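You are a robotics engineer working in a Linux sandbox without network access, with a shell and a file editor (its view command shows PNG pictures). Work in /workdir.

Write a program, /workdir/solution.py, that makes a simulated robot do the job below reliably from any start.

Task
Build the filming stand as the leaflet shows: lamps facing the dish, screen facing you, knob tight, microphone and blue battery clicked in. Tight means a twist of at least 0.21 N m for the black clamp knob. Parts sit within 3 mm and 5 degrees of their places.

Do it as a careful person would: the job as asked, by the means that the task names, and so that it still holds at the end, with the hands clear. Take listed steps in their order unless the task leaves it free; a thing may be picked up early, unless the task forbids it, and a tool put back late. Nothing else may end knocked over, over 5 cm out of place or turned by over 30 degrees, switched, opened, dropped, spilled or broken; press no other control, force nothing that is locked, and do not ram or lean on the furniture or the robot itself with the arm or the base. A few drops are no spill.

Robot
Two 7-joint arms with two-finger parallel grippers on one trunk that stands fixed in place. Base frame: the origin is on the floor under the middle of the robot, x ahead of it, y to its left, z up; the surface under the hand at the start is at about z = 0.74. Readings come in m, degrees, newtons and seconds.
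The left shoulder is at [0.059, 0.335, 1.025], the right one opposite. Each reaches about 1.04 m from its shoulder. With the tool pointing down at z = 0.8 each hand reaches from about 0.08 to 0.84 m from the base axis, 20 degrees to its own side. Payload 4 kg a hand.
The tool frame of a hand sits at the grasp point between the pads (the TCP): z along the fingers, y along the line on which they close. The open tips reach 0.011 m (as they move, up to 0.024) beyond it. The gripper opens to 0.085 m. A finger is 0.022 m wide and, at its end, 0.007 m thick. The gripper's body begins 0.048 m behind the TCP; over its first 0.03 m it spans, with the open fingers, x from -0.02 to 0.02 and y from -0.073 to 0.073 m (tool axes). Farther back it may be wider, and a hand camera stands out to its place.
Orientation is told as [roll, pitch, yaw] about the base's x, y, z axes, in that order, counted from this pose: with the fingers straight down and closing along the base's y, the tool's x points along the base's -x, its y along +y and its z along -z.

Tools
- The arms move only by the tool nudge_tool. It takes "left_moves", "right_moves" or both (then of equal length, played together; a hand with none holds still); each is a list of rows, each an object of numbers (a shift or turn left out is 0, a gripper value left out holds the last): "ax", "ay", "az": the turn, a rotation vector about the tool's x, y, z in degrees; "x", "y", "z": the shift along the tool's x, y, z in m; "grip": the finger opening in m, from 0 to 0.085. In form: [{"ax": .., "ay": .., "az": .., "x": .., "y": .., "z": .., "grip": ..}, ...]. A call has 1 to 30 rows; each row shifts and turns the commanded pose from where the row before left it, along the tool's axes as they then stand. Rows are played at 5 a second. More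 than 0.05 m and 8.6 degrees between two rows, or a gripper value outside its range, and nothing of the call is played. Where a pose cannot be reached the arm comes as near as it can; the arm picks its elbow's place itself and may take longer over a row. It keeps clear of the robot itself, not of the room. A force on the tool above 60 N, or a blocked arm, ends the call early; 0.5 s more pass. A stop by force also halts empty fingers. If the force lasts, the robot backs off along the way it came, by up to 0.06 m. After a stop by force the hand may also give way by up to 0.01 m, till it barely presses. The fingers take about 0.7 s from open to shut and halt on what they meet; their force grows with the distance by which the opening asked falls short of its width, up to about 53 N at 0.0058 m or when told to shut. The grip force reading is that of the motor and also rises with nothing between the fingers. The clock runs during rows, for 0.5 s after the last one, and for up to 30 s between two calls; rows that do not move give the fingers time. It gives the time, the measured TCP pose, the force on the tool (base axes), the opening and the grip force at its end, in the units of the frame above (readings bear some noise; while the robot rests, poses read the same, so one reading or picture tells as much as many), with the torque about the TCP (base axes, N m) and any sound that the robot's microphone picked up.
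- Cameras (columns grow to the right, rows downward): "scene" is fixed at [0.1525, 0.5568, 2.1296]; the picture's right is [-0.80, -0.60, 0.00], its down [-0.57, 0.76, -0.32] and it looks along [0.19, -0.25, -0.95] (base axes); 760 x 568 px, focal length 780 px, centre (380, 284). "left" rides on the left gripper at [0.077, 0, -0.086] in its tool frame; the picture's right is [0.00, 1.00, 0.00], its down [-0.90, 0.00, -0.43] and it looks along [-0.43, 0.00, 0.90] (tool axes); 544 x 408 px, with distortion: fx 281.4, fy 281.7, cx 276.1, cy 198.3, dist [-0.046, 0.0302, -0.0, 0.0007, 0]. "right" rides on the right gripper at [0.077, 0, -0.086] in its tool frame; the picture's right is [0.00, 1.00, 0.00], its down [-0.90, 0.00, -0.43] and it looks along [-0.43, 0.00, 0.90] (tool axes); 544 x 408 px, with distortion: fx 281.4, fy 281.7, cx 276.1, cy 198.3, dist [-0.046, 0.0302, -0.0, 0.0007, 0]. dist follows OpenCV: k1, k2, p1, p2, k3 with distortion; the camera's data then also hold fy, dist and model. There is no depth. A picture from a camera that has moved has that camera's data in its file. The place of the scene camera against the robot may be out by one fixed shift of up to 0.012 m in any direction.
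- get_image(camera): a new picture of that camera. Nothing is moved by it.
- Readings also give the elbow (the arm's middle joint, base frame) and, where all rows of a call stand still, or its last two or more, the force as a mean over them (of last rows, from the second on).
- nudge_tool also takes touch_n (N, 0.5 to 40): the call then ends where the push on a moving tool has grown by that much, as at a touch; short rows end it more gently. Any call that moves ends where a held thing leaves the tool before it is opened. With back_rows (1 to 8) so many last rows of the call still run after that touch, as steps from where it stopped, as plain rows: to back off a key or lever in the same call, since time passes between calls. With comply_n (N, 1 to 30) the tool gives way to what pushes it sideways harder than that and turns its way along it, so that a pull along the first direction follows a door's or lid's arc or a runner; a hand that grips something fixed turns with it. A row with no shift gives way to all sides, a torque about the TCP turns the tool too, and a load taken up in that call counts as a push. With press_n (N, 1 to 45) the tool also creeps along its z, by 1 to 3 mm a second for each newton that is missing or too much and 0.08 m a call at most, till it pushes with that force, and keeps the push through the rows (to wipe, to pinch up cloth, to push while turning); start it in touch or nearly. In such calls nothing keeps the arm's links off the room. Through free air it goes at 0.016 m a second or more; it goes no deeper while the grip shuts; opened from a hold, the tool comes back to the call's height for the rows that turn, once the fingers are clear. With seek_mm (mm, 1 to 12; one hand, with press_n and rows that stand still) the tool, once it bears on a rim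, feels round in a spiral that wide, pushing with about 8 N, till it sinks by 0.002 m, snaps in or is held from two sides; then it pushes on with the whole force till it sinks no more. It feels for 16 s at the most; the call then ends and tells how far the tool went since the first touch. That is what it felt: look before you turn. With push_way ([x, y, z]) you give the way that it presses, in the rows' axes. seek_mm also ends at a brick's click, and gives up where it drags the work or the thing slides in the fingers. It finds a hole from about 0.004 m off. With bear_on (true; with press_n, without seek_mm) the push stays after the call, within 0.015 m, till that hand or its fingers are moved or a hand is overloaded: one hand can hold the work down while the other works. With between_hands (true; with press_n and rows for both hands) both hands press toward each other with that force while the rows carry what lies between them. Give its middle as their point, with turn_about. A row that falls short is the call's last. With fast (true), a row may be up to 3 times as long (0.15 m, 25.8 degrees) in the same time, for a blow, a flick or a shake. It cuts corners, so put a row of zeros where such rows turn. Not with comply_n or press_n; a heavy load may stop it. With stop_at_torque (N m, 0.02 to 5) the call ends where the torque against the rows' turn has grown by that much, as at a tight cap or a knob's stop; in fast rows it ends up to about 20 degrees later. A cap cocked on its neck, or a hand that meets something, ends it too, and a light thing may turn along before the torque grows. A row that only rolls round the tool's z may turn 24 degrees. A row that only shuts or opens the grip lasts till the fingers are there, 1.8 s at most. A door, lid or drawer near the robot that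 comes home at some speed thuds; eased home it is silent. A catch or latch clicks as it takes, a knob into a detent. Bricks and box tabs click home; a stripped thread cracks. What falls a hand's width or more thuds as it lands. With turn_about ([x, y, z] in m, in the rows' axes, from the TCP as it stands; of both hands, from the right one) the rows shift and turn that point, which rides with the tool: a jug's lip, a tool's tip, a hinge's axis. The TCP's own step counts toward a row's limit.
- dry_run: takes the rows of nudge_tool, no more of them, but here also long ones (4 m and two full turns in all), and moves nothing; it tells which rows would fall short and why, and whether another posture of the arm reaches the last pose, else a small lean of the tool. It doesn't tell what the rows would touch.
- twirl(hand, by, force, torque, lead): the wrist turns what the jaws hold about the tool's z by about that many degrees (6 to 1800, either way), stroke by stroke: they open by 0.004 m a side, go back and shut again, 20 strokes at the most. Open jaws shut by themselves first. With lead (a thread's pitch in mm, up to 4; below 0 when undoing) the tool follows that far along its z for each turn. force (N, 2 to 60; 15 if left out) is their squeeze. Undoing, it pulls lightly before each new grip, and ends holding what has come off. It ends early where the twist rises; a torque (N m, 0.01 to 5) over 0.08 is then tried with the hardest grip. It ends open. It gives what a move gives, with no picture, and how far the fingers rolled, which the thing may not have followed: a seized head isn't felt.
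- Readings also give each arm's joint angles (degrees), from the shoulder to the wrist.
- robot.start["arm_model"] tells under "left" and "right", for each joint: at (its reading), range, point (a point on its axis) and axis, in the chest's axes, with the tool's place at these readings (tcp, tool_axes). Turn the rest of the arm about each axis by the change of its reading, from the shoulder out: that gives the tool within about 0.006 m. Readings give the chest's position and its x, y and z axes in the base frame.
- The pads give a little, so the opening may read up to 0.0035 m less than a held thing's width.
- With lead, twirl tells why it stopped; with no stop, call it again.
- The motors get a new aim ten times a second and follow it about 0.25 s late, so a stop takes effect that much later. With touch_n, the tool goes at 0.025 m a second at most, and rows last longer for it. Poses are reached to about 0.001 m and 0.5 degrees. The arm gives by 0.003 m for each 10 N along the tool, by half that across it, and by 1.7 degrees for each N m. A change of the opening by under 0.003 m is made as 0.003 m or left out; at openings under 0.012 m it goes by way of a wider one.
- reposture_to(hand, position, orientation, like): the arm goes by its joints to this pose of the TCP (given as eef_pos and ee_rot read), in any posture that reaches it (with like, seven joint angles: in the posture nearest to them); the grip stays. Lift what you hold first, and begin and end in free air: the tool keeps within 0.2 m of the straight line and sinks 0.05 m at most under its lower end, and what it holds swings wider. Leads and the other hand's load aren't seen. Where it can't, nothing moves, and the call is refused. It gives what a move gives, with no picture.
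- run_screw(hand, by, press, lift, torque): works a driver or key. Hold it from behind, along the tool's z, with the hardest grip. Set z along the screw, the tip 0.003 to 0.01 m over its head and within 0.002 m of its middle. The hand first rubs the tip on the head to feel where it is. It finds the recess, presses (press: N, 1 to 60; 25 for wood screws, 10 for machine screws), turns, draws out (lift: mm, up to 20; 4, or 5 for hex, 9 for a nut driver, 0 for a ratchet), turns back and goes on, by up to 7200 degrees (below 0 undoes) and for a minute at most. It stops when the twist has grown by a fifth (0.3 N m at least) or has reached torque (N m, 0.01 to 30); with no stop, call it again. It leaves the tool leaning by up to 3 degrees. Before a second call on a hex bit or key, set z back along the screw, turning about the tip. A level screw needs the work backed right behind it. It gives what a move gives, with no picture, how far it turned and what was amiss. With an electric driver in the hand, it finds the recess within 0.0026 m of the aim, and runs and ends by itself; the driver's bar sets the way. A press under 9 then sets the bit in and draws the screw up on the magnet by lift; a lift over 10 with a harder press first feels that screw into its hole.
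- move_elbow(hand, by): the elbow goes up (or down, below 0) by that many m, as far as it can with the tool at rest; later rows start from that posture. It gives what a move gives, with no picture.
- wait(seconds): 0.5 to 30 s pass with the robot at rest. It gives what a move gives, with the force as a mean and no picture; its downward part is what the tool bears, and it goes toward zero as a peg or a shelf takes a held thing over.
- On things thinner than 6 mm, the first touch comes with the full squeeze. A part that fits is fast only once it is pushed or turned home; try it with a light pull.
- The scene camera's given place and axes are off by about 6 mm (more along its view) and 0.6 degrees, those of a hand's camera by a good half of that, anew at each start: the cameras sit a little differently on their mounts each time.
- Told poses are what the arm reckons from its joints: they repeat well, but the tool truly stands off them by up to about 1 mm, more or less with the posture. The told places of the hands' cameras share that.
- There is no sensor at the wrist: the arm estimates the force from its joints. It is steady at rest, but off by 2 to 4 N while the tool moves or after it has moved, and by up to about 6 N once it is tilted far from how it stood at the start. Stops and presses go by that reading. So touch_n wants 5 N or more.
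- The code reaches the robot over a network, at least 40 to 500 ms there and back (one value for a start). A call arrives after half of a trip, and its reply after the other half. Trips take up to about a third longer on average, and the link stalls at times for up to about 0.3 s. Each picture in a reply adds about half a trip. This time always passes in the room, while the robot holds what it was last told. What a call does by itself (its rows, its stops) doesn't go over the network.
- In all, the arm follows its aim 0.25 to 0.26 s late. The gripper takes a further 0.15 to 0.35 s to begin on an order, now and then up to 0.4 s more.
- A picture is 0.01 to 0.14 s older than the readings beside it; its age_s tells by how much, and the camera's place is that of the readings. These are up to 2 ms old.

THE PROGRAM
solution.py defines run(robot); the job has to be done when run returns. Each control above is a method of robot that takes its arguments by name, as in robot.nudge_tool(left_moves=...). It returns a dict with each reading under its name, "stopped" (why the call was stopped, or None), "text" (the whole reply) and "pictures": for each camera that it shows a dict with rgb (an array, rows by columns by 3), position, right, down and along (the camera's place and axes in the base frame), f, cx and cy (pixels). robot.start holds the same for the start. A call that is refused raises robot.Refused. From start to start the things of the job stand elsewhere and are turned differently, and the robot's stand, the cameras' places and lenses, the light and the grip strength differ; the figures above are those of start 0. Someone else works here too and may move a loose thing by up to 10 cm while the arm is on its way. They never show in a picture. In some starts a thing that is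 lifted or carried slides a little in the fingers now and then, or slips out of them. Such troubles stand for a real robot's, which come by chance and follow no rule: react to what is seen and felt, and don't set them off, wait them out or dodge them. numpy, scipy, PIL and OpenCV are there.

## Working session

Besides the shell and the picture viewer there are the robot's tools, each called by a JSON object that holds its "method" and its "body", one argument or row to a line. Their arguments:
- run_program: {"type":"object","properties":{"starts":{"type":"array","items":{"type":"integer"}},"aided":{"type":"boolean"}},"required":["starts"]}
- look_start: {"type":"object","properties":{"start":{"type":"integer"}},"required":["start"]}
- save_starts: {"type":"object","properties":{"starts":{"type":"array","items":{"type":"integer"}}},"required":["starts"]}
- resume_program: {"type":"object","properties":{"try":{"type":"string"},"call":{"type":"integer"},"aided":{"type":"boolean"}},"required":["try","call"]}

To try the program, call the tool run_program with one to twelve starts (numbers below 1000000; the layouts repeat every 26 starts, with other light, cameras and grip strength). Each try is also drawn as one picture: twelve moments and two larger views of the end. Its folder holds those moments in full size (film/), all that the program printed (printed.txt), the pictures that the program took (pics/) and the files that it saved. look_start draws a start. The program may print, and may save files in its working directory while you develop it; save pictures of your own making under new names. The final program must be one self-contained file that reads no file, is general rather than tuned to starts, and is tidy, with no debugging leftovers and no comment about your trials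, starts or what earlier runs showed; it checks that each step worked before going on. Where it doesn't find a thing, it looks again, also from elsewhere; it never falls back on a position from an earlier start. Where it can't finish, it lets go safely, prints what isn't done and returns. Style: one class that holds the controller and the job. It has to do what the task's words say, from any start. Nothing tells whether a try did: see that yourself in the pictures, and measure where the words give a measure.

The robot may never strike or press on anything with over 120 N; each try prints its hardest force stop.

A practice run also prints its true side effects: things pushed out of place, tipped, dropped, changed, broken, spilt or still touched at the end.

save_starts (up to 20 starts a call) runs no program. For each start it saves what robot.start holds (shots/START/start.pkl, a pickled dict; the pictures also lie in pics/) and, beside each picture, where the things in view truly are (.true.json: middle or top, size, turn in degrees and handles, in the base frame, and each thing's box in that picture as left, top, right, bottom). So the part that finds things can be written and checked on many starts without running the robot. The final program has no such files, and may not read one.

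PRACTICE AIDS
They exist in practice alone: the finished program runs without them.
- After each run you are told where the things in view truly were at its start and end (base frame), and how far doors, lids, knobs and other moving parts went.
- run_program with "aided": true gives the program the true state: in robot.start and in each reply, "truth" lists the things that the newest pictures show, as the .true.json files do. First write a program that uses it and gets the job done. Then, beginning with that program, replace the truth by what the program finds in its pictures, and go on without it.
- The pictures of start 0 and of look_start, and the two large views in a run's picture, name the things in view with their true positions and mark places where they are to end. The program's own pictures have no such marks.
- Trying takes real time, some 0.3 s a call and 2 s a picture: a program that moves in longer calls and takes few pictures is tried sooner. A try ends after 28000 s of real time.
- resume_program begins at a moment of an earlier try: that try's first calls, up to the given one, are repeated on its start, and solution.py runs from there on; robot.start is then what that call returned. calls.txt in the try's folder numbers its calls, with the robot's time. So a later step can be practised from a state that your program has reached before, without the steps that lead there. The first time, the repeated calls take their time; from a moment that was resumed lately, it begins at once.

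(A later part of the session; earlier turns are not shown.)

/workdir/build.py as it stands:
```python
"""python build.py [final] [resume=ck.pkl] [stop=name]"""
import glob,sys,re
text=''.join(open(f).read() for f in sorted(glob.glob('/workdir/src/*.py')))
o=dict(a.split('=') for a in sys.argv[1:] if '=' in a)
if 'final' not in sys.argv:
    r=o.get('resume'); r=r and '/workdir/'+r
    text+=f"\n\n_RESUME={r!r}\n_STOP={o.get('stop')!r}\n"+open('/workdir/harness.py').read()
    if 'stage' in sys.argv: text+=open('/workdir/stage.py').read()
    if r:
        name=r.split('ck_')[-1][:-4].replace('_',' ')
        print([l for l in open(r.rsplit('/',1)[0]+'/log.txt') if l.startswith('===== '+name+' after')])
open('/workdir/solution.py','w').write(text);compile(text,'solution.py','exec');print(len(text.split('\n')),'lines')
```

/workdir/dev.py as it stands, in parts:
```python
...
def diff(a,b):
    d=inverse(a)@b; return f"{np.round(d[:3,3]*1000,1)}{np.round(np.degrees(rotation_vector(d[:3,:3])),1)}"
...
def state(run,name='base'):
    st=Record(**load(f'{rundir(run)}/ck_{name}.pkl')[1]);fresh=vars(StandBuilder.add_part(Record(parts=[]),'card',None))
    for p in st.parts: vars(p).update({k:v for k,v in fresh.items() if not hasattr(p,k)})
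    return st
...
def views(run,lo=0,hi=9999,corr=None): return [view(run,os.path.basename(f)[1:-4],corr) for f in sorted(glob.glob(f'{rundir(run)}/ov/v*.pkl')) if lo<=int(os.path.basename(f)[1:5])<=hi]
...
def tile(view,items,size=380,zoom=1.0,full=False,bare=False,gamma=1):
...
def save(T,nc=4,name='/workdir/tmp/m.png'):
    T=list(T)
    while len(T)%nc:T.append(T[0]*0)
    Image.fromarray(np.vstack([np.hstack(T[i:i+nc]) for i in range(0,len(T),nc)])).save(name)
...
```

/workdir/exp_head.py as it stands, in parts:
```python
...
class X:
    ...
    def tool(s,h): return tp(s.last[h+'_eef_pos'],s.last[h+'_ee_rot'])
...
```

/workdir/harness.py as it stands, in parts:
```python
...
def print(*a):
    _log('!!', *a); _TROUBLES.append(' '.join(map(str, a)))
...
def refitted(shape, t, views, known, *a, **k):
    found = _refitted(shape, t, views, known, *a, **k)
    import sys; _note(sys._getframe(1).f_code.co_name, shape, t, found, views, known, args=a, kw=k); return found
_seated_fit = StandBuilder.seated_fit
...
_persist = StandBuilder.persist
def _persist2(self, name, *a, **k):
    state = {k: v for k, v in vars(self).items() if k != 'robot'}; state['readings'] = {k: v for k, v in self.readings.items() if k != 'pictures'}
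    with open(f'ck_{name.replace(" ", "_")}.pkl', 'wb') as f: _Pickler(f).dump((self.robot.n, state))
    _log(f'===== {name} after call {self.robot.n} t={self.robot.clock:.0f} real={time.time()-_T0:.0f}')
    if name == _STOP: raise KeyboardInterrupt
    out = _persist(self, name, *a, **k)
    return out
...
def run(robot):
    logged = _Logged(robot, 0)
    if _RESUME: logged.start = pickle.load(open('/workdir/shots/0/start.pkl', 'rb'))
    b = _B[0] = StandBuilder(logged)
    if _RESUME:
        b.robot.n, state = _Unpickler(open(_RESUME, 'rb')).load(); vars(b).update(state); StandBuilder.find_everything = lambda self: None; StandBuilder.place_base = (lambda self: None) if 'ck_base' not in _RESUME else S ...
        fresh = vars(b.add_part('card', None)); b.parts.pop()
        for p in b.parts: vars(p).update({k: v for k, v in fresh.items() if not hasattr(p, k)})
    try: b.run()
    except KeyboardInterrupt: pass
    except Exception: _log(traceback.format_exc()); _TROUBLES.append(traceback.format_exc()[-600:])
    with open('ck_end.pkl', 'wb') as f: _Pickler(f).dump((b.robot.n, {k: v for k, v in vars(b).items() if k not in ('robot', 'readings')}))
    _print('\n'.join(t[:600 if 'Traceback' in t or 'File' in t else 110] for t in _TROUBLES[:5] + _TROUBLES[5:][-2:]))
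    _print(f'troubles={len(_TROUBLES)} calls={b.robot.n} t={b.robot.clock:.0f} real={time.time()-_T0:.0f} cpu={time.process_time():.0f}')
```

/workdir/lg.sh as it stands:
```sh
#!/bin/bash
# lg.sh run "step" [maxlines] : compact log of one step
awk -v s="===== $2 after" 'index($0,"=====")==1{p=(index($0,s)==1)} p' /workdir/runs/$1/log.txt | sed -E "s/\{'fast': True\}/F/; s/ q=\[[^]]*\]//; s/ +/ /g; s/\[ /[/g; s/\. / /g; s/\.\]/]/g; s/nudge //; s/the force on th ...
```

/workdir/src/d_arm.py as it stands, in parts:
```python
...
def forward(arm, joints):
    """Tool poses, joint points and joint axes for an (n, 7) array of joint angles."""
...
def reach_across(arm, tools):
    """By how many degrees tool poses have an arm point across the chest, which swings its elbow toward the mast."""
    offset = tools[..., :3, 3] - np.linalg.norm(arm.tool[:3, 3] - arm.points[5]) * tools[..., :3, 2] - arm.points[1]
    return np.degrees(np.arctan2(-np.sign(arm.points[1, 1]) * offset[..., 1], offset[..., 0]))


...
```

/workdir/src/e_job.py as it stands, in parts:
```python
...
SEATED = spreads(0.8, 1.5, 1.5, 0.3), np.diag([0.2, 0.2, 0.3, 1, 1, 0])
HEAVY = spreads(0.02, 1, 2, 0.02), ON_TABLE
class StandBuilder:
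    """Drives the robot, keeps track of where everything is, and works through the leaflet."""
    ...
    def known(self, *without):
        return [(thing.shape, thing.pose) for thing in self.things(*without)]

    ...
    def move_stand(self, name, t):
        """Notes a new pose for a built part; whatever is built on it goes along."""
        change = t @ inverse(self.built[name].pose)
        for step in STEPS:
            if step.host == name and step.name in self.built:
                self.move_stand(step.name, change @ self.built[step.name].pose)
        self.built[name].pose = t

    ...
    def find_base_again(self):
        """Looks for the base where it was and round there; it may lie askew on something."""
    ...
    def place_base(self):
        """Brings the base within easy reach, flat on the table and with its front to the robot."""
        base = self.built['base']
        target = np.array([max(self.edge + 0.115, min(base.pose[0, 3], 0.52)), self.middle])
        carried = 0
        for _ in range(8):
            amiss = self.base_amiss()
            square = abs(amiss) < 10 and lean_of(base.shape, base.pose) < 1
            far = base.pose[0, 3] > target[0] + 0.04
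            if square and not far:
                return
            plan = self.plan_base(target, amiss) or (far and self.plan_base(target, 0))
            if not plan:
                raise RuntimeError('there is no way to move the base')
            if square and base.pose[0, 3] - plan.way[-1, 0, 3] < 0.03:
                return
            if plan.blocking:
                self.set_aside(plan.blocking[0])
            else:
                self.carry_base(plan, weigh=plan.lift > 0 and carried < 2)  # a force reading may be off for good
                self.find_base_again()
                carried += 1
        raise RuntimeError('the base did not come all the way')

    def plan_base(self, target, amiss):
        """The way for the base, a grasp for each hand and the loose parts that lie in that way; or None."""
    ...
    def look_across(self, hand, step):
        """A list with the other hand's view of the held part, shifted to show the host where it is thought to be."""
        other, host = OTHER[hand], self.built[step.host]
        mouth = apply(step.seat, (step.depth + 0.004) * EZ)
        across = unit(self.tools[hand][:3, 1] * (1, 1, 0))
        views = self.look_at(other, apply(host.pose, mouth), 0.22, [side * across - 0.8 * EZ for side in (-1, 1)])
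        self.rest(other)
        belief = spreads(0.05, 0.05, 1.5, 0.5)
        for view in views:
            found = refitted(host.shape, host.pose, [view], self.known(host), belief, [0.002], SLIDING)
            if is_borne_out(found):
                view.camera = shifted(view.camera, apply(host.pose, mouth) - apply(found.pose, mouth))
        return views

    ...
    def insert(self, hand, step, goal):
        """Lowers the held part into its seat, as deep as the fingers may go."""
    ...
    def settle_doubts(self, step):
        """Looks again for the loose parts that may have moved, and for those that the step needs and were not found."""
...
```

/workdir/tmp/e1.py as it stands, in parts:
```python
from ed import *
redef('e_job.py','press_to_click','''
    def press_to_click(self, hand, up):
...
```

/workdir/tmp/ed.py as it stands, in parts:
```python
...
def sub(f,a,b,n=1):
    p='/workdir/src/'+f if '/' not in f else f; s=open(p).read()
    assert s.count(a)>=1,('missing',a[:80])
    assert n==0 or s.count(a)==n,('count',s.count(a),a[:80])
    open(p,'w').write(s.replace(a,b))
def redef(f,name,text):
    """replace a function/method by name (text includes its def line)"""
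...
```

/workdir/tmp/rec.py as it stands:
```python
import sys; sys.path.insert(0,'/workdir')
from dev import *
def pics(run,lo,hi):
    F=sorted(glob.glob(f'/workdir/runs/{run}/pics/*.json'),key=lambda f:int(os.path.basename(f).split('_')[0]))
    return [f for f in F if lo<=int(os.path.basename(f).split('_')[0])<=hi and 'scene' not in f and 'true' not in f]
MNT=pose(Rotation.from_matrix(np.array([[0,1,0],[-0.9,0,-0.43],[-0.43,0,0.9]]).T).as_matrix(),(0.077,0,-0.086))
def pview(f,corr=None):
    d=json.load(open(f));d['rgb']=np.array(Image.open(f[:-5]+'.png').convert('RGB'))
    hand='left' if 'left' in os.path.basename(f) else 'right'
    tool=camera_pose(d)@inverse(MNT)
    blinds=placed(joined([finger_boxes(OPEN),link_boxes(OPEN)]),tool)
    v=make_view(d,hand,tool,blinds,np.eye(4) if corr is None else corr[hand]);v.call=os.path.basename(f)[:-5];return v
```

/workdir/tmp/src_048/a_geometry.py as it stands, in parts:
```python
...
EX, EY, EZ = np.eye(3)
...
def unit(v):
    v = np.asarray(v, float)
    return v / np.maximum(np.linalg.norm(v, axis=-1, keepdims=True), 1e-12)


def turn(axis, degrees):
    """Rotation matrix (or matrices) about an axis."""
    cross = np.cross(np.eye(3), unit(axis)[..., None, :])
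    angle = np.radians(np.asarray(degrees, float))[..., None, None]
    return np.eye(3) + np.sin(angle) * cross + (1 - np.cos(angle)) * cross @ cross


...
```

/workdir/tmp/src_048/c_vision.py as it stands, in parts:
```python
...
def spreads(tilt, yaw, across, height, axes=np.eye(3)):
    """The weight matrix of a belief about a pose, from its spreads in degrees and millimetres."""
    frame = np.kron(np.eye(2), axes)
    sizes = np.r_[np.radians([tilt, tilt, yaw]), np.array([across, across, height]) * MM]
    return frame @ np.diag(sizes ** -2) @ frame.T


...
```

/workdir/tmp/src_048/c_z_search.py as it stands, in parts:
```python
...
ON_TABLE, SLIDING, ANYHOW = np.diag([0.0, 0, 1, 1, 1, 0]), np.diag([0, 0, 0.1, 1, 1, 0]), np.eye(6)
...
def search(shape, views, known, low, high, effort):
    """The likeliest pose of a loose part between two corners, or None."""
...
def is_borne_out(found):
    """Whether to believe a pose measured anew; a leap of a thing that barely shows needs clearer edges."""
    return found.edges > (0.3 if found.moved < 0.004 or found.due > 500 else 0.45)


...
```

View /workdir/runs/049_start206/film.png

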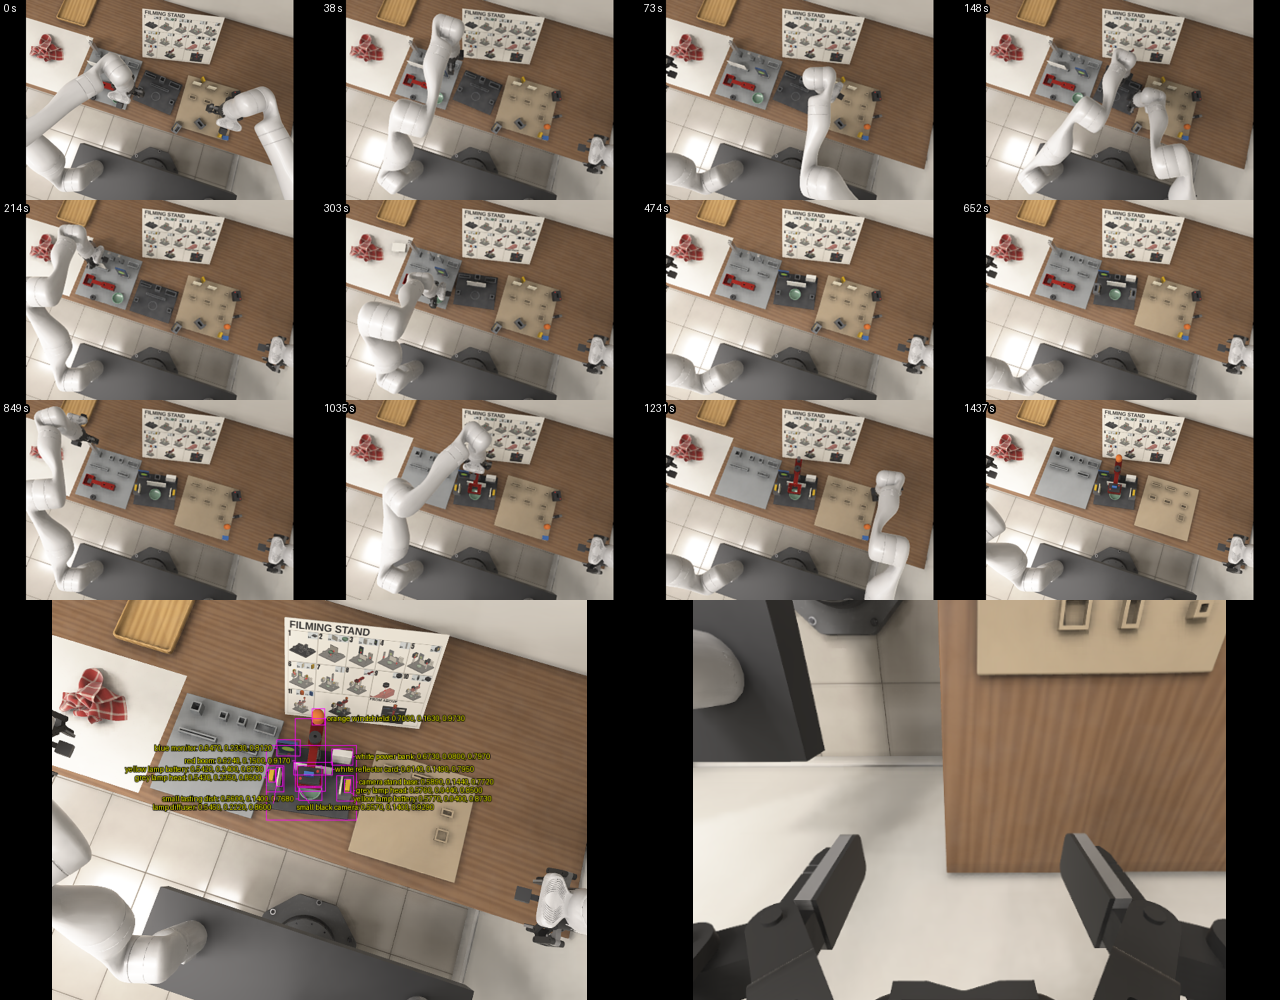

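```bash
cd /workdir && W=150 ./lg.sh 049_start206 'reflector card' 40 | grep "~\|>"; W=150 ./lg.sh 047_start33 'reflector card' 30 | grep "~\|>\|!!"; grep -n "def is_borne_out" -A4 src/*.py; cat > tmp/sb.py <<'E'
import re,glob,sys
import numpy as np
R=[]
for d in sorted(sum([glob.glob(f'/workdir/runs/{p}_*') for p in sys.argv[1:]],[])):
    try: L=open(d+'/log.txt').read().split('\n')
    except: continue
    step=''
    for l in L:
        if l.startswith('====='): step=l[6:].split(' after')[0]
        m=re.search(r'~ (\d+)_\d+_(see_stand|look_across)_(\w+) d=.* due=(\d+) e=([\d.]+) c=([\d.]+)',l)
        if m: R.append((d[14:],step,int(m.group(1)),m.group(2),m.group(3),int(m.group(4)),float(m.group(5)),float(m.group(6))))
for f in ('see_stand','look_across'):
    for k in sorted({r[4] for r in R}):
        X=[r for r in R if r[3]==f and r[4]==k]
        if X: print(f,k,len(X),'due',np.percentile([r[5] for r in X],[0,5,50]),'e',np.percentile([r[6] for r in X],[0,1,5,50]).round(2),'c',np.percentile([r[7] for r in X],[0,1,5,50]).round(2))
for r in R:
    if r[6]<0.24 and r[4]=='base': print(r)
E
python tmp/sb.py 044 045 047 048 049
```

```text
> plan_transfer card@[617.7 515.5 750.1][0.1 0.1 -89.9]
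> reach_round left card@[617.7 515.5 750.1][0.1 0.1 -89.9] grasp([10.7 0 73 ][180 0 0] w=4 c=0.2)
 ~ 0105_009_reach_round_card d=[0.3 0 0 ][0 0 0.2] due=193 e=0.74 c=0.91
> insert left reflector card [551.3 133.6 755 ][0 0 -90.8]
 > line_up left reflector card [551.3 133.6 755 ][0 0 -90.8]
 ~ 0112_010_see_stand_base d=[0.2 0.3 0 ][0 0 0] due=2666 e=0.77 c=0.81
 ~ 0112_011_see_held_card d=[0.1 0.1 0.1][0.1 0.2 0.1] due=232 e=0.65 c=0.71
 ~ 0115_012_see_stand_base d=[0.2 0.2 0 ][0 0 0] due=2850 e=0.78 c=0.75
 > look_across left reflector card
 ~ 0119_013_look_across_base d=[0.5 2.3 0.1][0 0 0] due=2306 e=0.05 c=0.57
 ~ 0119_014_see_held_card d=[0.1 0.5 -1.1][0.3 0.2 0.1] due=589 e=0.74 c=0.92
 > press_in left reflector card [551.2 122.1 827.9][179.8 0 -91 ] [0 0 1] 0.0000
> see_seated left card@[551.8 133.6 758.3][0.1 0.1 -90.7] reflector card
 ~ 0127_015_see_stand_base d=[0.5 0.8 0 ][0 0 0.3] due=3337 e=0.08 c=0.57
> free_hand left
> plan_transfer card@[667.5 415.1 750.2][0 0.1 -89.9]
> reach_round left card@[667.5 415.1 750.2][0 0.1 -89.9] grasp([10.7 0 73 ][180 0 0] w=4 c=0.2)
 ~ 0102_009_reach_round_card d=[0.2 0.1 0 ][0 0 0] due=195 e=0.70 c=0.92
> insert left reflector card [573.4 26.4 755 ][0 0 -90.5]
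 > line_up left reflector card [573.4 26.4 755 ][0 0 -90.5]
 ~ 0109_010_see_stand_base d=[0 0.1 0 ][0 0 0] due=2671 e=0.77 c=0.82
 ~ 0109_011_see_held_card d=[0.4 0.1 0 ][0.1 0.2 0.1] due=235 e=0.63 c=0.74
 ~ 0113_012_see_stand_base d=[0.2 0.1 0 ][0 0 0.1] due=2774 e=0.76 c=0.82
 > look_across left reflector card
 ~ 0117_013_look_across_base d=[0.2 0.5 0.2][0 0 0] due=2586 e=0.59 c=0.88
 ~ 0117_014_see_held_card d=[2.5 0.1 -15.7][0 0.4 0.1] due=760 e=0.68 c=0.97
 ~ 0120_015_see_stand_base d=[0.1 0.3 0 ][0 0 0.1] due=2660 e=0.78 c=0.83
src/c_z_search.py:434:def is_borne_out(found):
src/c_z_search.py-435-    """Whether to believe a pose measured anew; a leap of a thing that barely shows needs clearer edges."""
src/c_z_search.py-436-    return found.edges > (0.3 if found.moved < 0.004 or found.due > 500 else 0.45)
src/c_z_search.py-437-
src/c_z_search.py-438-
see_stand base 3226 due [   0.    505.75 1277.5 ] e [0.   0.   0.4  0.57] c [0.   0.   0.64 0.85]
see_stand boom 416 due [   0.    281.25 1043.  ] e [0.   0.48 0.58 0.69] c [0.53 0.59 0.68 0.85]
see_stand camera 267 due [194. 296. 392.] e [0.16 0.17 0.24 0.67] c [0.32 0.36 0.49 0.84]
see_stand column 143 due [ 0.  0. 40.] e [0.  0.  0.  0.4] c [0. 0. 0. 0.]
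see_stand head 674 due [127. 325. 470.] e [0.36 0.44 0.49 0.62] c [0.48 0.61 0.71 0.94]
see_stand microphone 164 due [ 0.   0.  82.5] e [0.   0.   0.   0.57] c [0.   0.   0.   0.56]
see_stand stalk 356 due [ 0.    2.75 35.5 ] e [0.   0.   0.03 0.46] c [0.   0.   0.27 0.93]
look_across base 414 due [ 719.    937.65 1773.5 ] e [0.05 0.32 0.4  0.6 ] c [0.56 0.58 0.7  0.91]
look_across boom 139 due [ 265.   342.5 1100. ] e [0.47 0.5  0.56 0.65] c [0.54 0.7  0.74 0.82]
look_across camera 83 due [226. 230. 295.] e [0.12 0.18 0.23 0.59] c [0.38 0.39 0.41 0.84]
look_across column 49 due [43. 44. 76.] e [0.45 0.46 0.48 0.54] c [0.87 0.87 0.9  0.95]
look_across head 229 due [118.  235.8 496. ] e [0.32 0.37 0.45 0.59] c [0.69 0.75 0.82 0.92]
look_across microphone 65 due [  0.   92.6 174. ] e [0.   0.16 0.46 0.7 ] c [0.   0.45 0.79 0.91]
look_across stalk 123 due [ 0.   1.1 31. ] e [0.   0.   0.01 0.32] c [0.   0.   0.01 0.88]
('044_start154', 'microphone', 469, 'see_stand', 'base', 0, 0.0, 0.0)
('044_start154', 'microphone', 472, 'see_stand', 'base', 0, 0.0, 0.0)
('044_start154', 'microphone', 488, 'see_stand', 'base', 0, 0.0, 0.0)
('044_start156', 'windshield', 538, 'see_stand', 'base', 17, 0.07, 0.41)
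('044_start156', 'windshield', 556, 'see_stand', 'base', 0, 0.0, 0.0)
('044_start173', 'microphone', 500, 'see_stand', 'base', 0, 0.0, 0.0)
('044_start173', 'microphone', 503, 'see_stand', 'base', 0, 0.0, 0.0)
('044_start173', 'microphone', 519, 'see_stand', 'base', 0, 0.0, 0.0)
('044_start176', 'microphone', 487, 'see_stand', 'base', 0, 0.0, 0.0)
('044_start178', 'microphone', 518, 'see_stand', 'base', 0, 0.0, 0.0)
('044_start178', 'microphone', 521, 'see_stand', 'base', 0, 0.0, 0.0)
('044_start178', 'microphone', 536, 'see_stand', 'base', 0, 0.0, 0.0)
('045_start187', 'microphone', 515, 'see_stand', 'base', 61, 0.15, 0.3)
('045_start189', 'microphone', 516, 'see_stand', 'base', 0, 0.0, 0.0)
('045_start191', 'camera', 541, 'see_stand', 'base', 0, 0.0, 0.0)
('045_start191', 'camera', 554, 'see_stand', 'base', 15, 0.05, 0.35)
('045_start194', 'microphone', 415, 'see_stand', 'base', 0, 0.0, 0.0)
('045_start194', 'microphone', 418, 'see_stand', 'base', 0, 0.0, 0.0)
('045_start194', 'microphone', 434, 'see_stand', 'base', 0, 0.0, 0.0)
('045_start194', 'windshield', 469, 'see_stand', 'base', 0, 0.0, 0.0)
('045_start194', 'windshield', 472, 'see_stand', 'base', 0, 0.0, 0.0)
('045_start194', 'windshield', 483, 'see_stand', 'base', 0, 0.0, 0.0)
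('045_start203', 'windshield', 529, 'see_stand', 'base', 0, 0.0, 0.0)
('045_start203', 'windshield', 532, 'see_stand', 'base', 0, 0.0, 0.0)
('045_start203', 'windshield', 543, 'see_stand', 'base', 0, 0.0, 0.0)
('047_start33', 'reflector card', 126, 'look_across', 'base', 2364, 0.05, 0.61)
('047_start33', 'reflector card', 134, 'see_stand', 'base', 3133, 0.04, 0.52)
('048_start179', 'microphone', 656, 'see_stand', 'base', 0, 0.0, 0.0)
('048_start33', 'microphone', 652, 'see_stand', 'base', 0, 0.0, 0.0)
('048_start33', 'microphone', 655, 'see_stand', 'base', 0, 0.0, 0.0)
('048_start33', 'microphone', 669, 'see_stand', 'base', 0, 0.0, 0.0)
('048_start70', 'microphone', 669, 'see_stand', 'base', 0, 0.0, 0.0)
('049_start199', 'microphone', 474, 'see_stand', 'base', 0, 0.0, 0.0)
('049_start199', 'microphone', 477, 'see_stand', 'base', 0, 0.0, 0.0)
('049_start199', 'microphone', 490, 'see_stand', 'base', 0, 0.0, 0.0)
('049_start201', 'microphone', 499, 'see_stand', 'base', 6, 0.08, 0.45)
('049_start202', 'microphone', 468, 'see_stand', 'base', 0, 0.0, 0.0)
('049_start202', 'microphone', 488, 'see_stand', 'base', 0, 0.0, 0.0)
('049_start204', 'microphone', 437, 'see_stand', 'base', 0, 0.0, 0.0)
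('049_start204', 'microphone', 440, 'see_stand', 'base', 0, 0.0, 0.0)
('049_start204', 'microphone', 452, 'see_stand', 'base', 0, 0.0, 0.0)
('049_start206', 'reflector card', 119, 'look_across', 'base', 2306, 0.05, 0.57)
('049_start206', 'reflector card', 127, 'see_stand', 'base', 3337, 0.08, 0.57)
('049_start206', 'microphone', 526, 'see_stand', 'base', 0, 0.0, 0.0)
('049_start206', 'microphone', 529, 'see_stand', 'base', 0, 0.0, 0.0)
('049_start206', 'microphone', 545, 'see_stand', 'base', 0, 0.0, 0.0)
('049_start33', 'microphone', 492, 'see_stand', 'base', 0, 0.0, 0.0)
('049_start73', 'windshield', 501, 'see_stand', 'base', 0, 0.0, 0.0)
('049_start73', 'windshield', 504, 'see_stand', 'base', 0, 0.0, 0.0)
('049_start73', 'windshield', 516, 'see_stand', 'base', 0, 0.0, 0.0)
```

```bash
cd /workdir && cat > tmp/ln3.py <<'E'
from rec import *
import re
def worst(arm,tools,sw):
    shoulder = arm.points[1]
    upper, fore, hand = np.linalg.norm(np.diff([*arm.points[[1, 3, 5]], arm.tool[:3, 3]], axis=0), axis=1)
    offset = tools[..., :3, 3] - hand * tools[..., :3, 2] - shoulder
    reach, way = np.linalg.norm(offset, axis=-1), unit(offset)
    along = (upper ** 2 - fore ** 2 + reach ** 2) / (2 * reach)
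    across = np.sqrt(np.maximum(upper ** 2 - along ** 2, 0))
    elbow = along[..., None] * way + across[..., None] * unit(EZ - way * way[..., 2:])
    e=shoulder+(turn(way,sw*np.sign(shoulder[1]))@elbow[...,None])[...,0]
    return np.linalg.norm(np.maximum(np.abs(e[...,:2]-(-0.11,0))-0.045,0),axis=-1)
rows=[]
for d in sorted(sum([glob.glob(f'/workdir/runs/{p}_*') for p in sys.argv[1:]],[])):
    if not os.path.exists(d+'/ck_base.pkl'): continue
    st=state(d,'base');ctx=''
    for l in open(d+'/log.txt'):
        if l.strip().startswith('>'): ctx=l.split()[1]
        m=re.search(r'#(\d+) t=\d+ \w+ ([lr]) n=(\d+).*?r=\[([^]]*)\].* q=\[([^]]*)\]',l)
        if m and ('fast' in l or int(m.group(3))>8):
            h={'l':'left','r':'right'}[m.group(2)];q=np.array(m.group(5).split(),float);arm=st.arms[h]
            T,P,_=forward(arm,q[None]);e=P[0,3]
            rows.append((np.linalg.norm(np.maximum(np.abs(e[:2]-(-0.11,0))-0.045,0)),worst(arm,T,45)[0],reach_across(arm,T)[0],ctx,d[14:],m.group(1)))
G=np.array([r[:3] for r in rows]);C=np.array([r[3] for r in rows])
from collections import Counter
for a in range(0,240,20):
    m=(G[:,1]*1000>=a)&(G[:,1]*1000<a+20)
    if m.any(): print(a,m.sum(),'real',np.percentile(G[m,0]*1000,[0,10,50]).round(),'bearing',np.percentile(G[m,2],[0,50,100]).round(),Counter(C[m].tolist()).most_common(4))
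m=G[:,2]>59;print('bearing>59',m.sum(),'of them worst>0.11',(G[m,1]>0.11).sum())
E
python tmp/ln3.py 044 045 047 048 049; for r in 023_start109 038_start147 044_start169 045_start205 049_start201; do grep -m6 "reach_round \w* base@\|base is not as" runs/$r/log.txt | cut -c1-90; echo; done; grep -A40 "base is not where" runs/047_start33/log.txt | grep "> insert"
```

```text
0 31 real [ 76. 102. 192.] bearing [66. 72. 78.] [('look_across', 30), ('reach_round', 1)]
20 60 real [ 54. 105. 242.] bearing [59. 67. 81.] [('look_across', 55), ('check_stand', 2), ('see_seated', 1), ('find_again', 1)]
40 102 real [ 69. 106. 275.] bearing [52. 63. 80.] [('look_across', 92), ('check_stand', 8), ('find_again', 1), ('look_closer', 1)]
60 104 real [ 59. 109. 289.] bearing [45. 58. 84.] [('look_across', 78), ('check_stand', 13), ('find_again', 8), ('line_up', 2)]
80 112 real [ 53. 121. 269.] bearing [41. 58. 89.] [('look_across', 83), ('find_base_again', 9), ('find_again', 7), ('check_stand', 4)]
100 118 real [ 91. 126. 233.] bearing [-6. 57. 80.] [('look_across', 83), ('find_again', 9), ('find_furniture', 7), ('check_stand', 7)]
120 124 real [ 88. 138. 289.] bearing [13. 52. 82.] [('look_across', 60), ('reach_round', 20), ('find_again', 18), ('check_stand', 7)]
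140 103 real [105. 199. 301.] bearing [26. 49. 83.] [('look_across', 29), ('reach_round', 21), ('check_stand', 13), ('find_furniture', 12)]
160 123 real [146. 220. 282.] bearing [ 2. 39. 90.] [('line_up', 26), ('find_again', 24), ('find_furniture', 17), ('look_across', 11)]
180 162 real [204. 249. 316.] bearing [17. 39. 62.] [('line_up', 35), ('find_furniture', 29), ('find_again', 25), ('check_stand', 22)]
200 263 real [195. 250. 342.] bearing [ 7. 37. 65.] [('find_furniture', 74), ('line_up', 58), ('press_in', 27), ('find_again', 20)]
220 372 real [235. 290. 359.] bearing [-11.  29.  59.] [('find_furniture', 137), ('line_up', 74), ('find_again', 29), ('press_in', 27)]
bearing>59 344 of them worst>0.11 74
  > reach_round left base@[572.3  72.2 740.1][  0.   -0.  -92.2] grasp([-0.  70.  57.6][18
!! base: the base is not as it was

  > reach_round left base@[589.8  42.4 740.1][-0.1 -0.1  9.3] grasp([-16.5  70.   68. ][18
!! base: the base is not as it was
  > reach_round left base@[518.2  11.9 740.1][-0.1 -0.1 10.1] grasp([-103.8  -30.    41. ]
  > reach_round right base@[518.4  12.2 740.1][-0.1 -0.1 10.1] grasp([100. -30.  44.][180.

  > reach_round right base@[595.5  61.1 740. ][  0.1   0.1 171.6] grasp([19.  70.  52.3][1
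!! base: the base is not as it was
  > reach_round right base@[674.5  57.4 740. ][  0.    0.  172.4] grasp([19.  70.  52.3][1
  > reach_round left base@[673.8  58.4 740. ][  0.    0.  172.5] grasp([-90.1 -30.   44.6]

  > reach_round left base@[667.7 -19.7 740.1][ -0.   -0.  -89.9] grasp([-95. -30.  44.][18
!! base: the base is not as it was
  > reach_round left base@[638.2 -11.  740. ][  0.   -0.  -93.1] grasp([-100.  -30.   44.]
  > reach_round right base@[638.9 -11.9 740. ][ -0.  -0. -93.] grasp([ 5.4 70.  59.7][180.

  > reach_round right base@[561.9  94.6 740. ][ -0.    0.  179.1] grasp([ 98.7 -30.   41.5
!! base: the base is not as it was
  > reach_round right base@[625.  110.4 740. ][ -0.   -0.  177.6] grasp([19.  70.  52.3][1
  > reach_round left base@[625.  109.6 740. ][  0.   -0.  177.6] grasp([-90.1 -30.   44.6]
```

```bash
cd /workdir && cp -r src tmp/src_049 && cat > tmp/e2.py <<'E'
from ed import *
redef('e_job.py','see_stand','''
    def see_built(self, name, view, belief, size, freedom):
        """A built part's pose as a view shows it, or None if the view can't tell; raises if it is plainly gone."""
        thing = self.built[name]
        found = refitted(thing.shape, thing.pose, [view], self.known(thing), belief, [size], freedom)
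        if found.edges < 0.2 and found.due > 500:
            self.built['base'].doubtful = True
            raise RuntimeError(f'the {name} is not where it was')
        return found if is_borne_out(found) else None

    def see_stand(self, view, host):
        """Measures the base, and the built part that is to take the next one."""
        for name in dict.fromkeys(('base', host)):
            belief, freedom = HEAVY if name == 'base' else SEATED
            found = self.see_built(name, view, belief, 0.003, freedom)
            if found and found.due > 100:
                self.move_stand(name, found.pose)
''')
sub('e_job.py',"""        belief = spreads(0.05, 0.05, 1.5, 0.5)
        for view in views:
            found = refitted(host.shape, host.pose, [view], self.known(host), belief, [0.002], SLIDING)
            if is_borne_out(found):
""","""        for view in views:
            found = self.see_built(step.host, view, spreads(0.05, 0.05, 1.5, 0.5), 0.002, SLIDING)
            if found:
""")
sub('e_job.py',"""                        self.find_base_again()
                    self.settle_doubts(step)
""","""                        self.find_base_again()
                        if step and len(self.built) == 1:  # as long as it is bare, it can be put right again
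                            self.place_base()
                    self.settle_doubts(step)
""")
E
cd tmp && python e2.py && cd .. && sed -i "s/sys._getframe(1).f_code.co_name/sys._getframe(1 + (sys._getframe(1).f_code.co_name == 'see_built')).f_code.co_name/" harness.py && sed -i "s/if r\[6\]<0.24 and r\[4\]=='base'/if r[6]<0.27 and r[5]>400/" tmp/sb.py && python tmp/sb.py 040 041 042 043 044 045 047 048 049 | grep "^(" | grep -v "048_start29"; grep "=====" runs/049_start206/log.txt | head -3
```

```text
('047_start33', 'reflector card', 126, 'look_across', 'base', 2364, 0.05, 0.61)
('047_start33', 'reflector card', 134, 'see_stand', 'base', 3133, 0.04, 0.52)
('049_start206', 'reflector card', 119, 'look_across', 'base', 2306, 0.05, 0.57)
('049_start206', 'reflector card', 127, 'see_stand', 'base', 3337, 0.08, 0.57)
===== base after call 56 t=78 real=358
===== reflector card after call 103 t=196 real=449
===== dish after call 163 t=299 real=562
```

```bash
cd /workdir && python build.py resume=runs/049_start206/ck_reflector_card.pkl "stop=monitor"
```

```text
['===== reflector card after call 103 t=196 real=449\n']
3099 lines
```

{"method": "resume_program", "body": {
  "try": "049_start206",
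  "call": 103
}}

```text
start 206: the program ran to its end; ended at 355 s after 83 calls; force stops 0; side effects: none; picture: runs/050_start206/film.png
truly, at the start (base frame, m): camera stand base middle [0.584, 0.131, 0.772], turned -95.0 degrees; small tasting dish middle [0.473, 0.34, 0.763], turned -90.0 degrees; white reflector card middle [0.618, 0.515, 0.79], turned -90.0 degrees; blue monitor middle [0.618, 0.36, 0.807], turned -90.0 degrees; white power bank middle [0.741, 0.598, 0.792], turned 56.0 degrees; square column middle [0.698, 0.545, 0.843], turned -90.0 degrees; red boom middle [0.523, 0.473, 0.766], turned -180.0 degrees; small black camera middle [0.695, -0.317, 0.773], turned -158.0 degrees; orange windshield middle [0.509, -0.313, 0.768], turned 16.0 degrees; grey lamp head middle [0.414, -0.035, 0.773], turned 161.0 degrees; yellow lamp battery middle [0.734, -0.106, 0.77], turned -141.0 degrees; lamp diffuser middle [0.696, -0.075, 0.781], turned -89.0 degrees; lamp stalk middle [0.698, 0.4, 0.795], turned -90.0 degrees; grey lamp head middle [0.476, -0.156, 0.775], turned 57.0 degrees; yellow lamp battery middle [0.451, -0.283, 0.77], turned 171.0 degrees; lamp diffuser middle [0.697, -0.165, 0.781], turned -89.0 degrees
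truly, at the end (base frame, m): camera stand base middle [0.589, 0.144, 0.772], turned -80.0 degrees; small tasting dish middle [0.56, 0.139, 0.768], turned -163.0 degrees; white reflector card middle [0.616, 0.149, 0.795], turned 100.0 degrees; blue monitor middle [0.621, 0.363, 0.807], turned -89.0 degrees; white power bank middle [0.699, 0.688, 0.75], turned 22.0 degrees; square column middle [0.698, 0.55, 0.843], turned -89.0 degrees; red boom middle [0.524, 0.474, 0.766], turned -179.0 degrees; small black camera middle [0.695, -0.317, 0.773], turned -158.0 degrees; orange windshield middle [0.509, -0.313, 0.768], turned 16.0 degrees; lamp stalk middle [0.699, 0.465, 0.795], turned -89.0 degrees; grey lamp head middle [0.414, -0.035, 0.773], turned 161.0 degrees; yellow lamp battery middle [0.734, -0.106, 0.77], turned -141.0 degrees; lamp diffuser middle [0.696, -0.075, 0.781], turned -89.0 degrees; lamp stalk middle [0.7, 0.405, 0.795], turned -89.0 degrees; grey lamp head middle [0.476, -0.156, 0.775], turned 57.0 degrees; yellow lamp battery middle [0.451, -0.283, 0.77], turned 171.0 degrees
reflector card: the base is not where it was
troubles=1 calls=186 t=354 real=267 cpu=13
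```

```bash
cd /workdir && W=150 ./lg.sh 050_start206 'reflector card' 90 | tail -72; ls runs/050_start206/film
```

```text
 ~ 0115_004_see_stand_base d=[0 0.1 0 ][0 0 0] due=2862 e=0.76 c=0.74
 > look_across left reflector card
 #116 r n=2 p=[410 -398.9 1070.1] r=[0 0 -90] F=[0.8 1.3 1.7] w=85.3 g=0 
 #117 r n=10 F p=[476.7 57.8 851.9] r=[25 35 -105] F=[2.4 -1.6 0.4] w=85.3 g=0 
 #119 r n=10 F p=[408.2 -398.3 1071 ] r=[0 0 -90] F=[2 0.1 1 ] w=85.3 g=0 
 ~ 0119_005_look_across_base d=[0.9 1.9 0.1][0 0 0] due=2320 e=0.05 c=0.56
!! reflector card: the base is not where it was
> free_hand right
> free_hand left
 #120 l n=2 p=[551.1 122.9 858.6] r=[0 0 90] F=[0.1 0.1 0.5] w=4.0 g=45 
 > put_down left [556.3 -115.9 749.7][0 0 89.5]
 #121 l n=26 p=[554.8 -105.2 883 ] r=[0 0 -91] F=[0.7 1.2 0.5] w=4.0 g=45 
 #122 move_ l n=0 {'by': 0.3} p=[555 -105.2 883.4] r=[0 0 -91] F=[0.3 0.1 0.9] w=4.0 g=44 left hand out of reach, approached as far as the arm can: ro
 #123 l n=22 {t6} p=[555.9 -105.8 823.8] r=[0 0 -90] F=[0.3 0.6 1.7] w=4.0 g=45 STOP stopped in row 18 (left hand): touch; the commanded pose now lies
 #124 l n=2 p=[555.9 -105.7 823.7] r=[0 0 -90] F=[0.1 0.8 1.1] w=25.9 g=0 
 #125 l n=4 p=[555.5 -105.1 873.4] r=[0 0 -90] F=[0.3 0.9 0.6] w=25.9 g=0 
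#126 l n=16 F p=[410 661.3 1070.6] r=[0 0 90] F=[-1.6 0.2 0.3] w=25.9 g=0 
#127 move_ l n=0 {'by': 0.3} p=[410.2 660.8 1071.1] r=[0 0 90] F=[0.4 0.2 1 ] w=25.9 g=0 left hand out of reach, approached as far as the arm can: row
> find_base_again
 #128 l n=2 p=[410.1 660.9 1071.2] r=[0 0 90] F=[0.3 0.2 1 ] w=85.3 g=0 
 #129 l n=9 F p=[565.2 282.4 955.8] r=[0 35 75] F=[0.7 -1.8 1.5] w=85.3 g=0 
 #131 l n=5 F p=[489.9 183 999.1] r=[-12 5 60] F=[0.9 0.8 0.3] w=85.3 g=0 
 #133 l n=4 F p=[513.8 91.2 1001.7] r=[0 -10 75] F=[1.1 1.4 0.6] w=85.3 g=0 
 ~ 0134_006_find_base_again_base d=[0.1 -2.1 0 ][0 0 0.5] due=7146 e=0.08 c=0.62
 ~ 0134_007_find_base_again_base d=[0.9 -1.2 0.6][0.3 0 0.2] due=7173 e=0.08 c=0.62
 ~ 0134_008_find_base_again_base d=[0 0 0][0 0 0] due=7281 e=0.75 c=0.98
 ~ 0134_009_find_base_again_base d=[0 0.1 0.3][0.1 0 0 ] due=7266 e=0.75 c=0.98
 ~ 0134_010_see_trays_greytray d=[-2.7 1.7 0 ][0 0 0.9] due=3071 e=0.66 c=0.87
 ~ 0134_011_see_trays_beigetray d=[0.5 0.4 0 ][0 0 0] due=1857 e=0.53 c=0.90
< find_base_again cpu=3.6 None
> find_again card@[556 -116 750.3][0.1 0.1 89.5]
 #135 l n=11 F p=[409.4 661.9 1068.3] r=[0 0 90] F=[-1 0.9 0 ] w=85.3 g=0 
 #136 r n=8 F p=[566.5 -97.2 970.9] r=[0 -10 -120] F=[2.4 0.5 0.5] w=85.3 g=0 
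 #138 r n=4 F p=[463.3 -123.2 952.1] r=[25 5 -105] F=[1.4 -2.1 0.6] w=85.3 g=0 
 #140 r n=4 F p=[480.9 -228.5 923 ] r=[12 35 -105] F=[0.3 -1.8 0.5] w=85.3 g=0 
 #141 move_ r n=0 {'by': 0.3} p=[481.3 -228.6 923.1] r=[12 35 -105] F=[1.2 -2.8 0.3] w=85.3 g=0 right hand out of reach, approached as far as the arm 
 #143 r n=5 F p=[598.9 -245 922.4] r=[-12 35 -90] F=[0.4 1.7 0.7] w=85.3 g=0 
 ~ 0144_012_see_trays_greytray d=[0 0 0][0 0 0] due=0 e=0.00 c=0.00
 ~ 0144_013_see_trays_beigetray d=[0.8 0 0 ][0 0 0] due=7259 e=0.65 c=0.92
 > find_in card@[556 -116 750.3][0.1 0.1 89.5] [4] [0.38 0.32] [0.76 0.08]
 < find_in cpu=0.8 found([555.4 -116.1 750 ][0 0 89.5] due=1898 e=0.69 c=0.93 lead=0.98)
> plan_transfer card@[555.4 -116.1 750 ][0 0 89.5]
< plan_transfer cpu=0.2 plan(cost=1.1 left grasp([10.7 0 73 ][180 0 180] w=4 c=0.2) second=None)
#145 r n=7 F p=[409.6 -398.5 1069.5] r=[0 0 -90] F=[1 1.4 0.3] w=85.3 g=0 
> reach_round left card@[555.4 -116.1 750 ][0 0 89.5] grasp([10.7 0 73 ][180 0 180] w=4 c=0.2)
 #146 l n=14 F p=[553.8 -105.8 851.3] r=[0 0 90] F=[1 1.1 0.2] w=85.3 g=0 
 ~ 0147_014_reach_round_card d=[0.6 0.4 0 ][0 0 0.1] due=256 e=0.78 c=0.96
 #148 l n=3 p=[556.1 -104.7 853.4] r=[0 0 90] F=[1.1 0.6 0.3] w=25.6 g=0 
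 #149 l n=8 {t8} p=[556.2 -104.7 823.2] r=[0 0 90] F=[0.8 0.2 1 ] w=25.6 g=0 
#150 l n=2 p=[556.2 -104.7 823.1] r=[0 0 90] F=[0.7 0.1 0.9] w=4.0 g=45 
#151 l n=4 p=[555.8 -104.4 831.9] r=[0 0 90] F=[0.1 0.9 0 ] w=4.0 g=45 
#152 l n=3 p=[555.8 -105 853 ] r=[0 0 90] F=[0.8 0.6 0.3] w=4.0 g=45 
> insert left reflector card [614.8 149.5 755 ][0 0 99.7]
 > line_up left reflector card [614.8 149.5 755 ][0 0 99.7]
 #153 l n=13 p=[613.8 159.8 858.2] r=[0 0 99] F=[1.5 0.8 0.9] w=4.0 g=45 
 ~ 0154_015_see_stand_base d=[0.1 0.2 0 ][0 0 0] due=2567 e=0.76 c=0.78
 ~ 0154_016_see_held_card d=[0 0.2 0.1][0.2 0.1 0.1] due=264 e=0.63 c=0.69
 #155 l n=2 p=[613.2 160.4 858.5] r=[0 0 100] F=[0.7 0.5 0.4] w=4.0 g=45 
 #156 l n=3 {t8} p=[612.3 160.1 847.6] r=[0 0 100] F=[0.4 0.4 0.2] w=4.0 g=45 
 ~ 0157_017_see_stand_base d=[0 0.1 0 ][0 0 0] due=2590 e=0.77 c=0.78
 > look_across left reflector card
 #158 r n=10 F p=[522 95.9 851 ] r=[25 35 -120] F=[1.5 -3.1 0 ] w=85.3 g=0 
 #160 r n=10 F p=[410.3 -399.4 1070.8] r=[0 0 -90] F=[0.8 0.8 0.4] w=85.3 g=0 
 ~ 0160_018_look_across_base d=[0.2 0.2 0.2][0 0 0] due=2301 e=0.66 c=0.96
 < look_across cpu=0.3 (.)
 ~ 0160_019_see_held_card d=[0.1 0.1 0.5][0.1 0 0.1] due=788 e=0.76 c=0.95
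 #161 l n=2 p=[613.1 160.6 847 ] r=[0 0 100] F=[0.6 1.1 0.3] w=4.0 g=45 
 < line_up cpu=1.0 [612.9 160.1 828.7][179.7 0.1 -80.2]
 > press_in left reflector card [612.9 160.1 828.7][179.7 0.1 -80.2] [0 0 1] 0.0000
 #162 l n=6 {t6} p=[613.1 160.2 828 ] r=[0 0 100] F=[0.3 0.1 1.6] w=4.0 g=45 
 < press_in cpu=0.0 True
#163 l n=2 p=[613 160.4 827.2] r=[0 0 100] F=[0.1 0.4 0.6] w=20.2 g=0 
00_0s.png
01_20s.png
02_38s.png
03_57s.png
04_73s.png
05_122s.png
06_148s.png
07_178s.png
08_212s.png
09_250s.png
10_303s.png
11_355s.png
```

View /workdir/runs/050_start206/film.png

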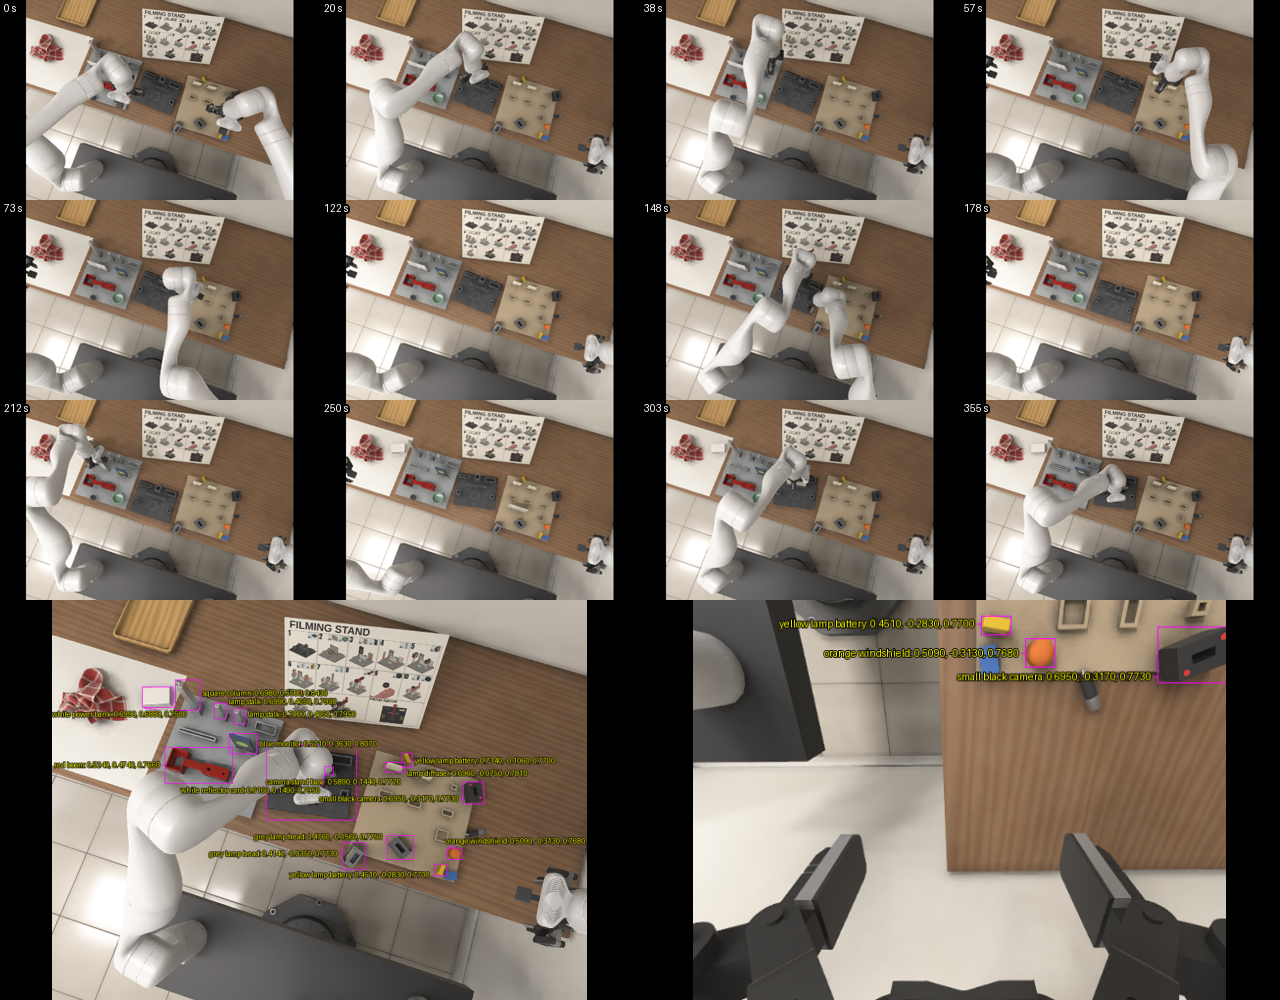

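```bash
cd /workdir && python - <<'E'
s=open('harness.py').read()
a="; StandBuilder.place_base = (lambda self: None) if 'ck_base' not in _RESUME else StandBuilder.place_base"
assert a in s
s=s.replace(a,'')
s=s.replace("def _persist2(self, name, *a, **k):\n","def _persist2(self, name, *a, **k):\n    if name == 'base' and _RESUME and 'ck_base' not in _RESUME: return True\n")
open('harness.py','w').write(s)
E
cat > tmp/pb.py <<'E'
import sys; sys.path.insert(0,'/workdir')
from dev import *
V=views('050_start206',100,120);print([v.call for v in V])
save([tile(v,[],full=True,bare=True) for v in V],2)
E
python tmp/pb.py; python build.py resume=runs/049_start206/ck_reflector_card.pkl "stop=monitor"
```

```text
['0105_left', '0112_left', '0115_left', '0118_right']
['===== reflector card after call 103 t=196 real=449\n']
3100 lines
```

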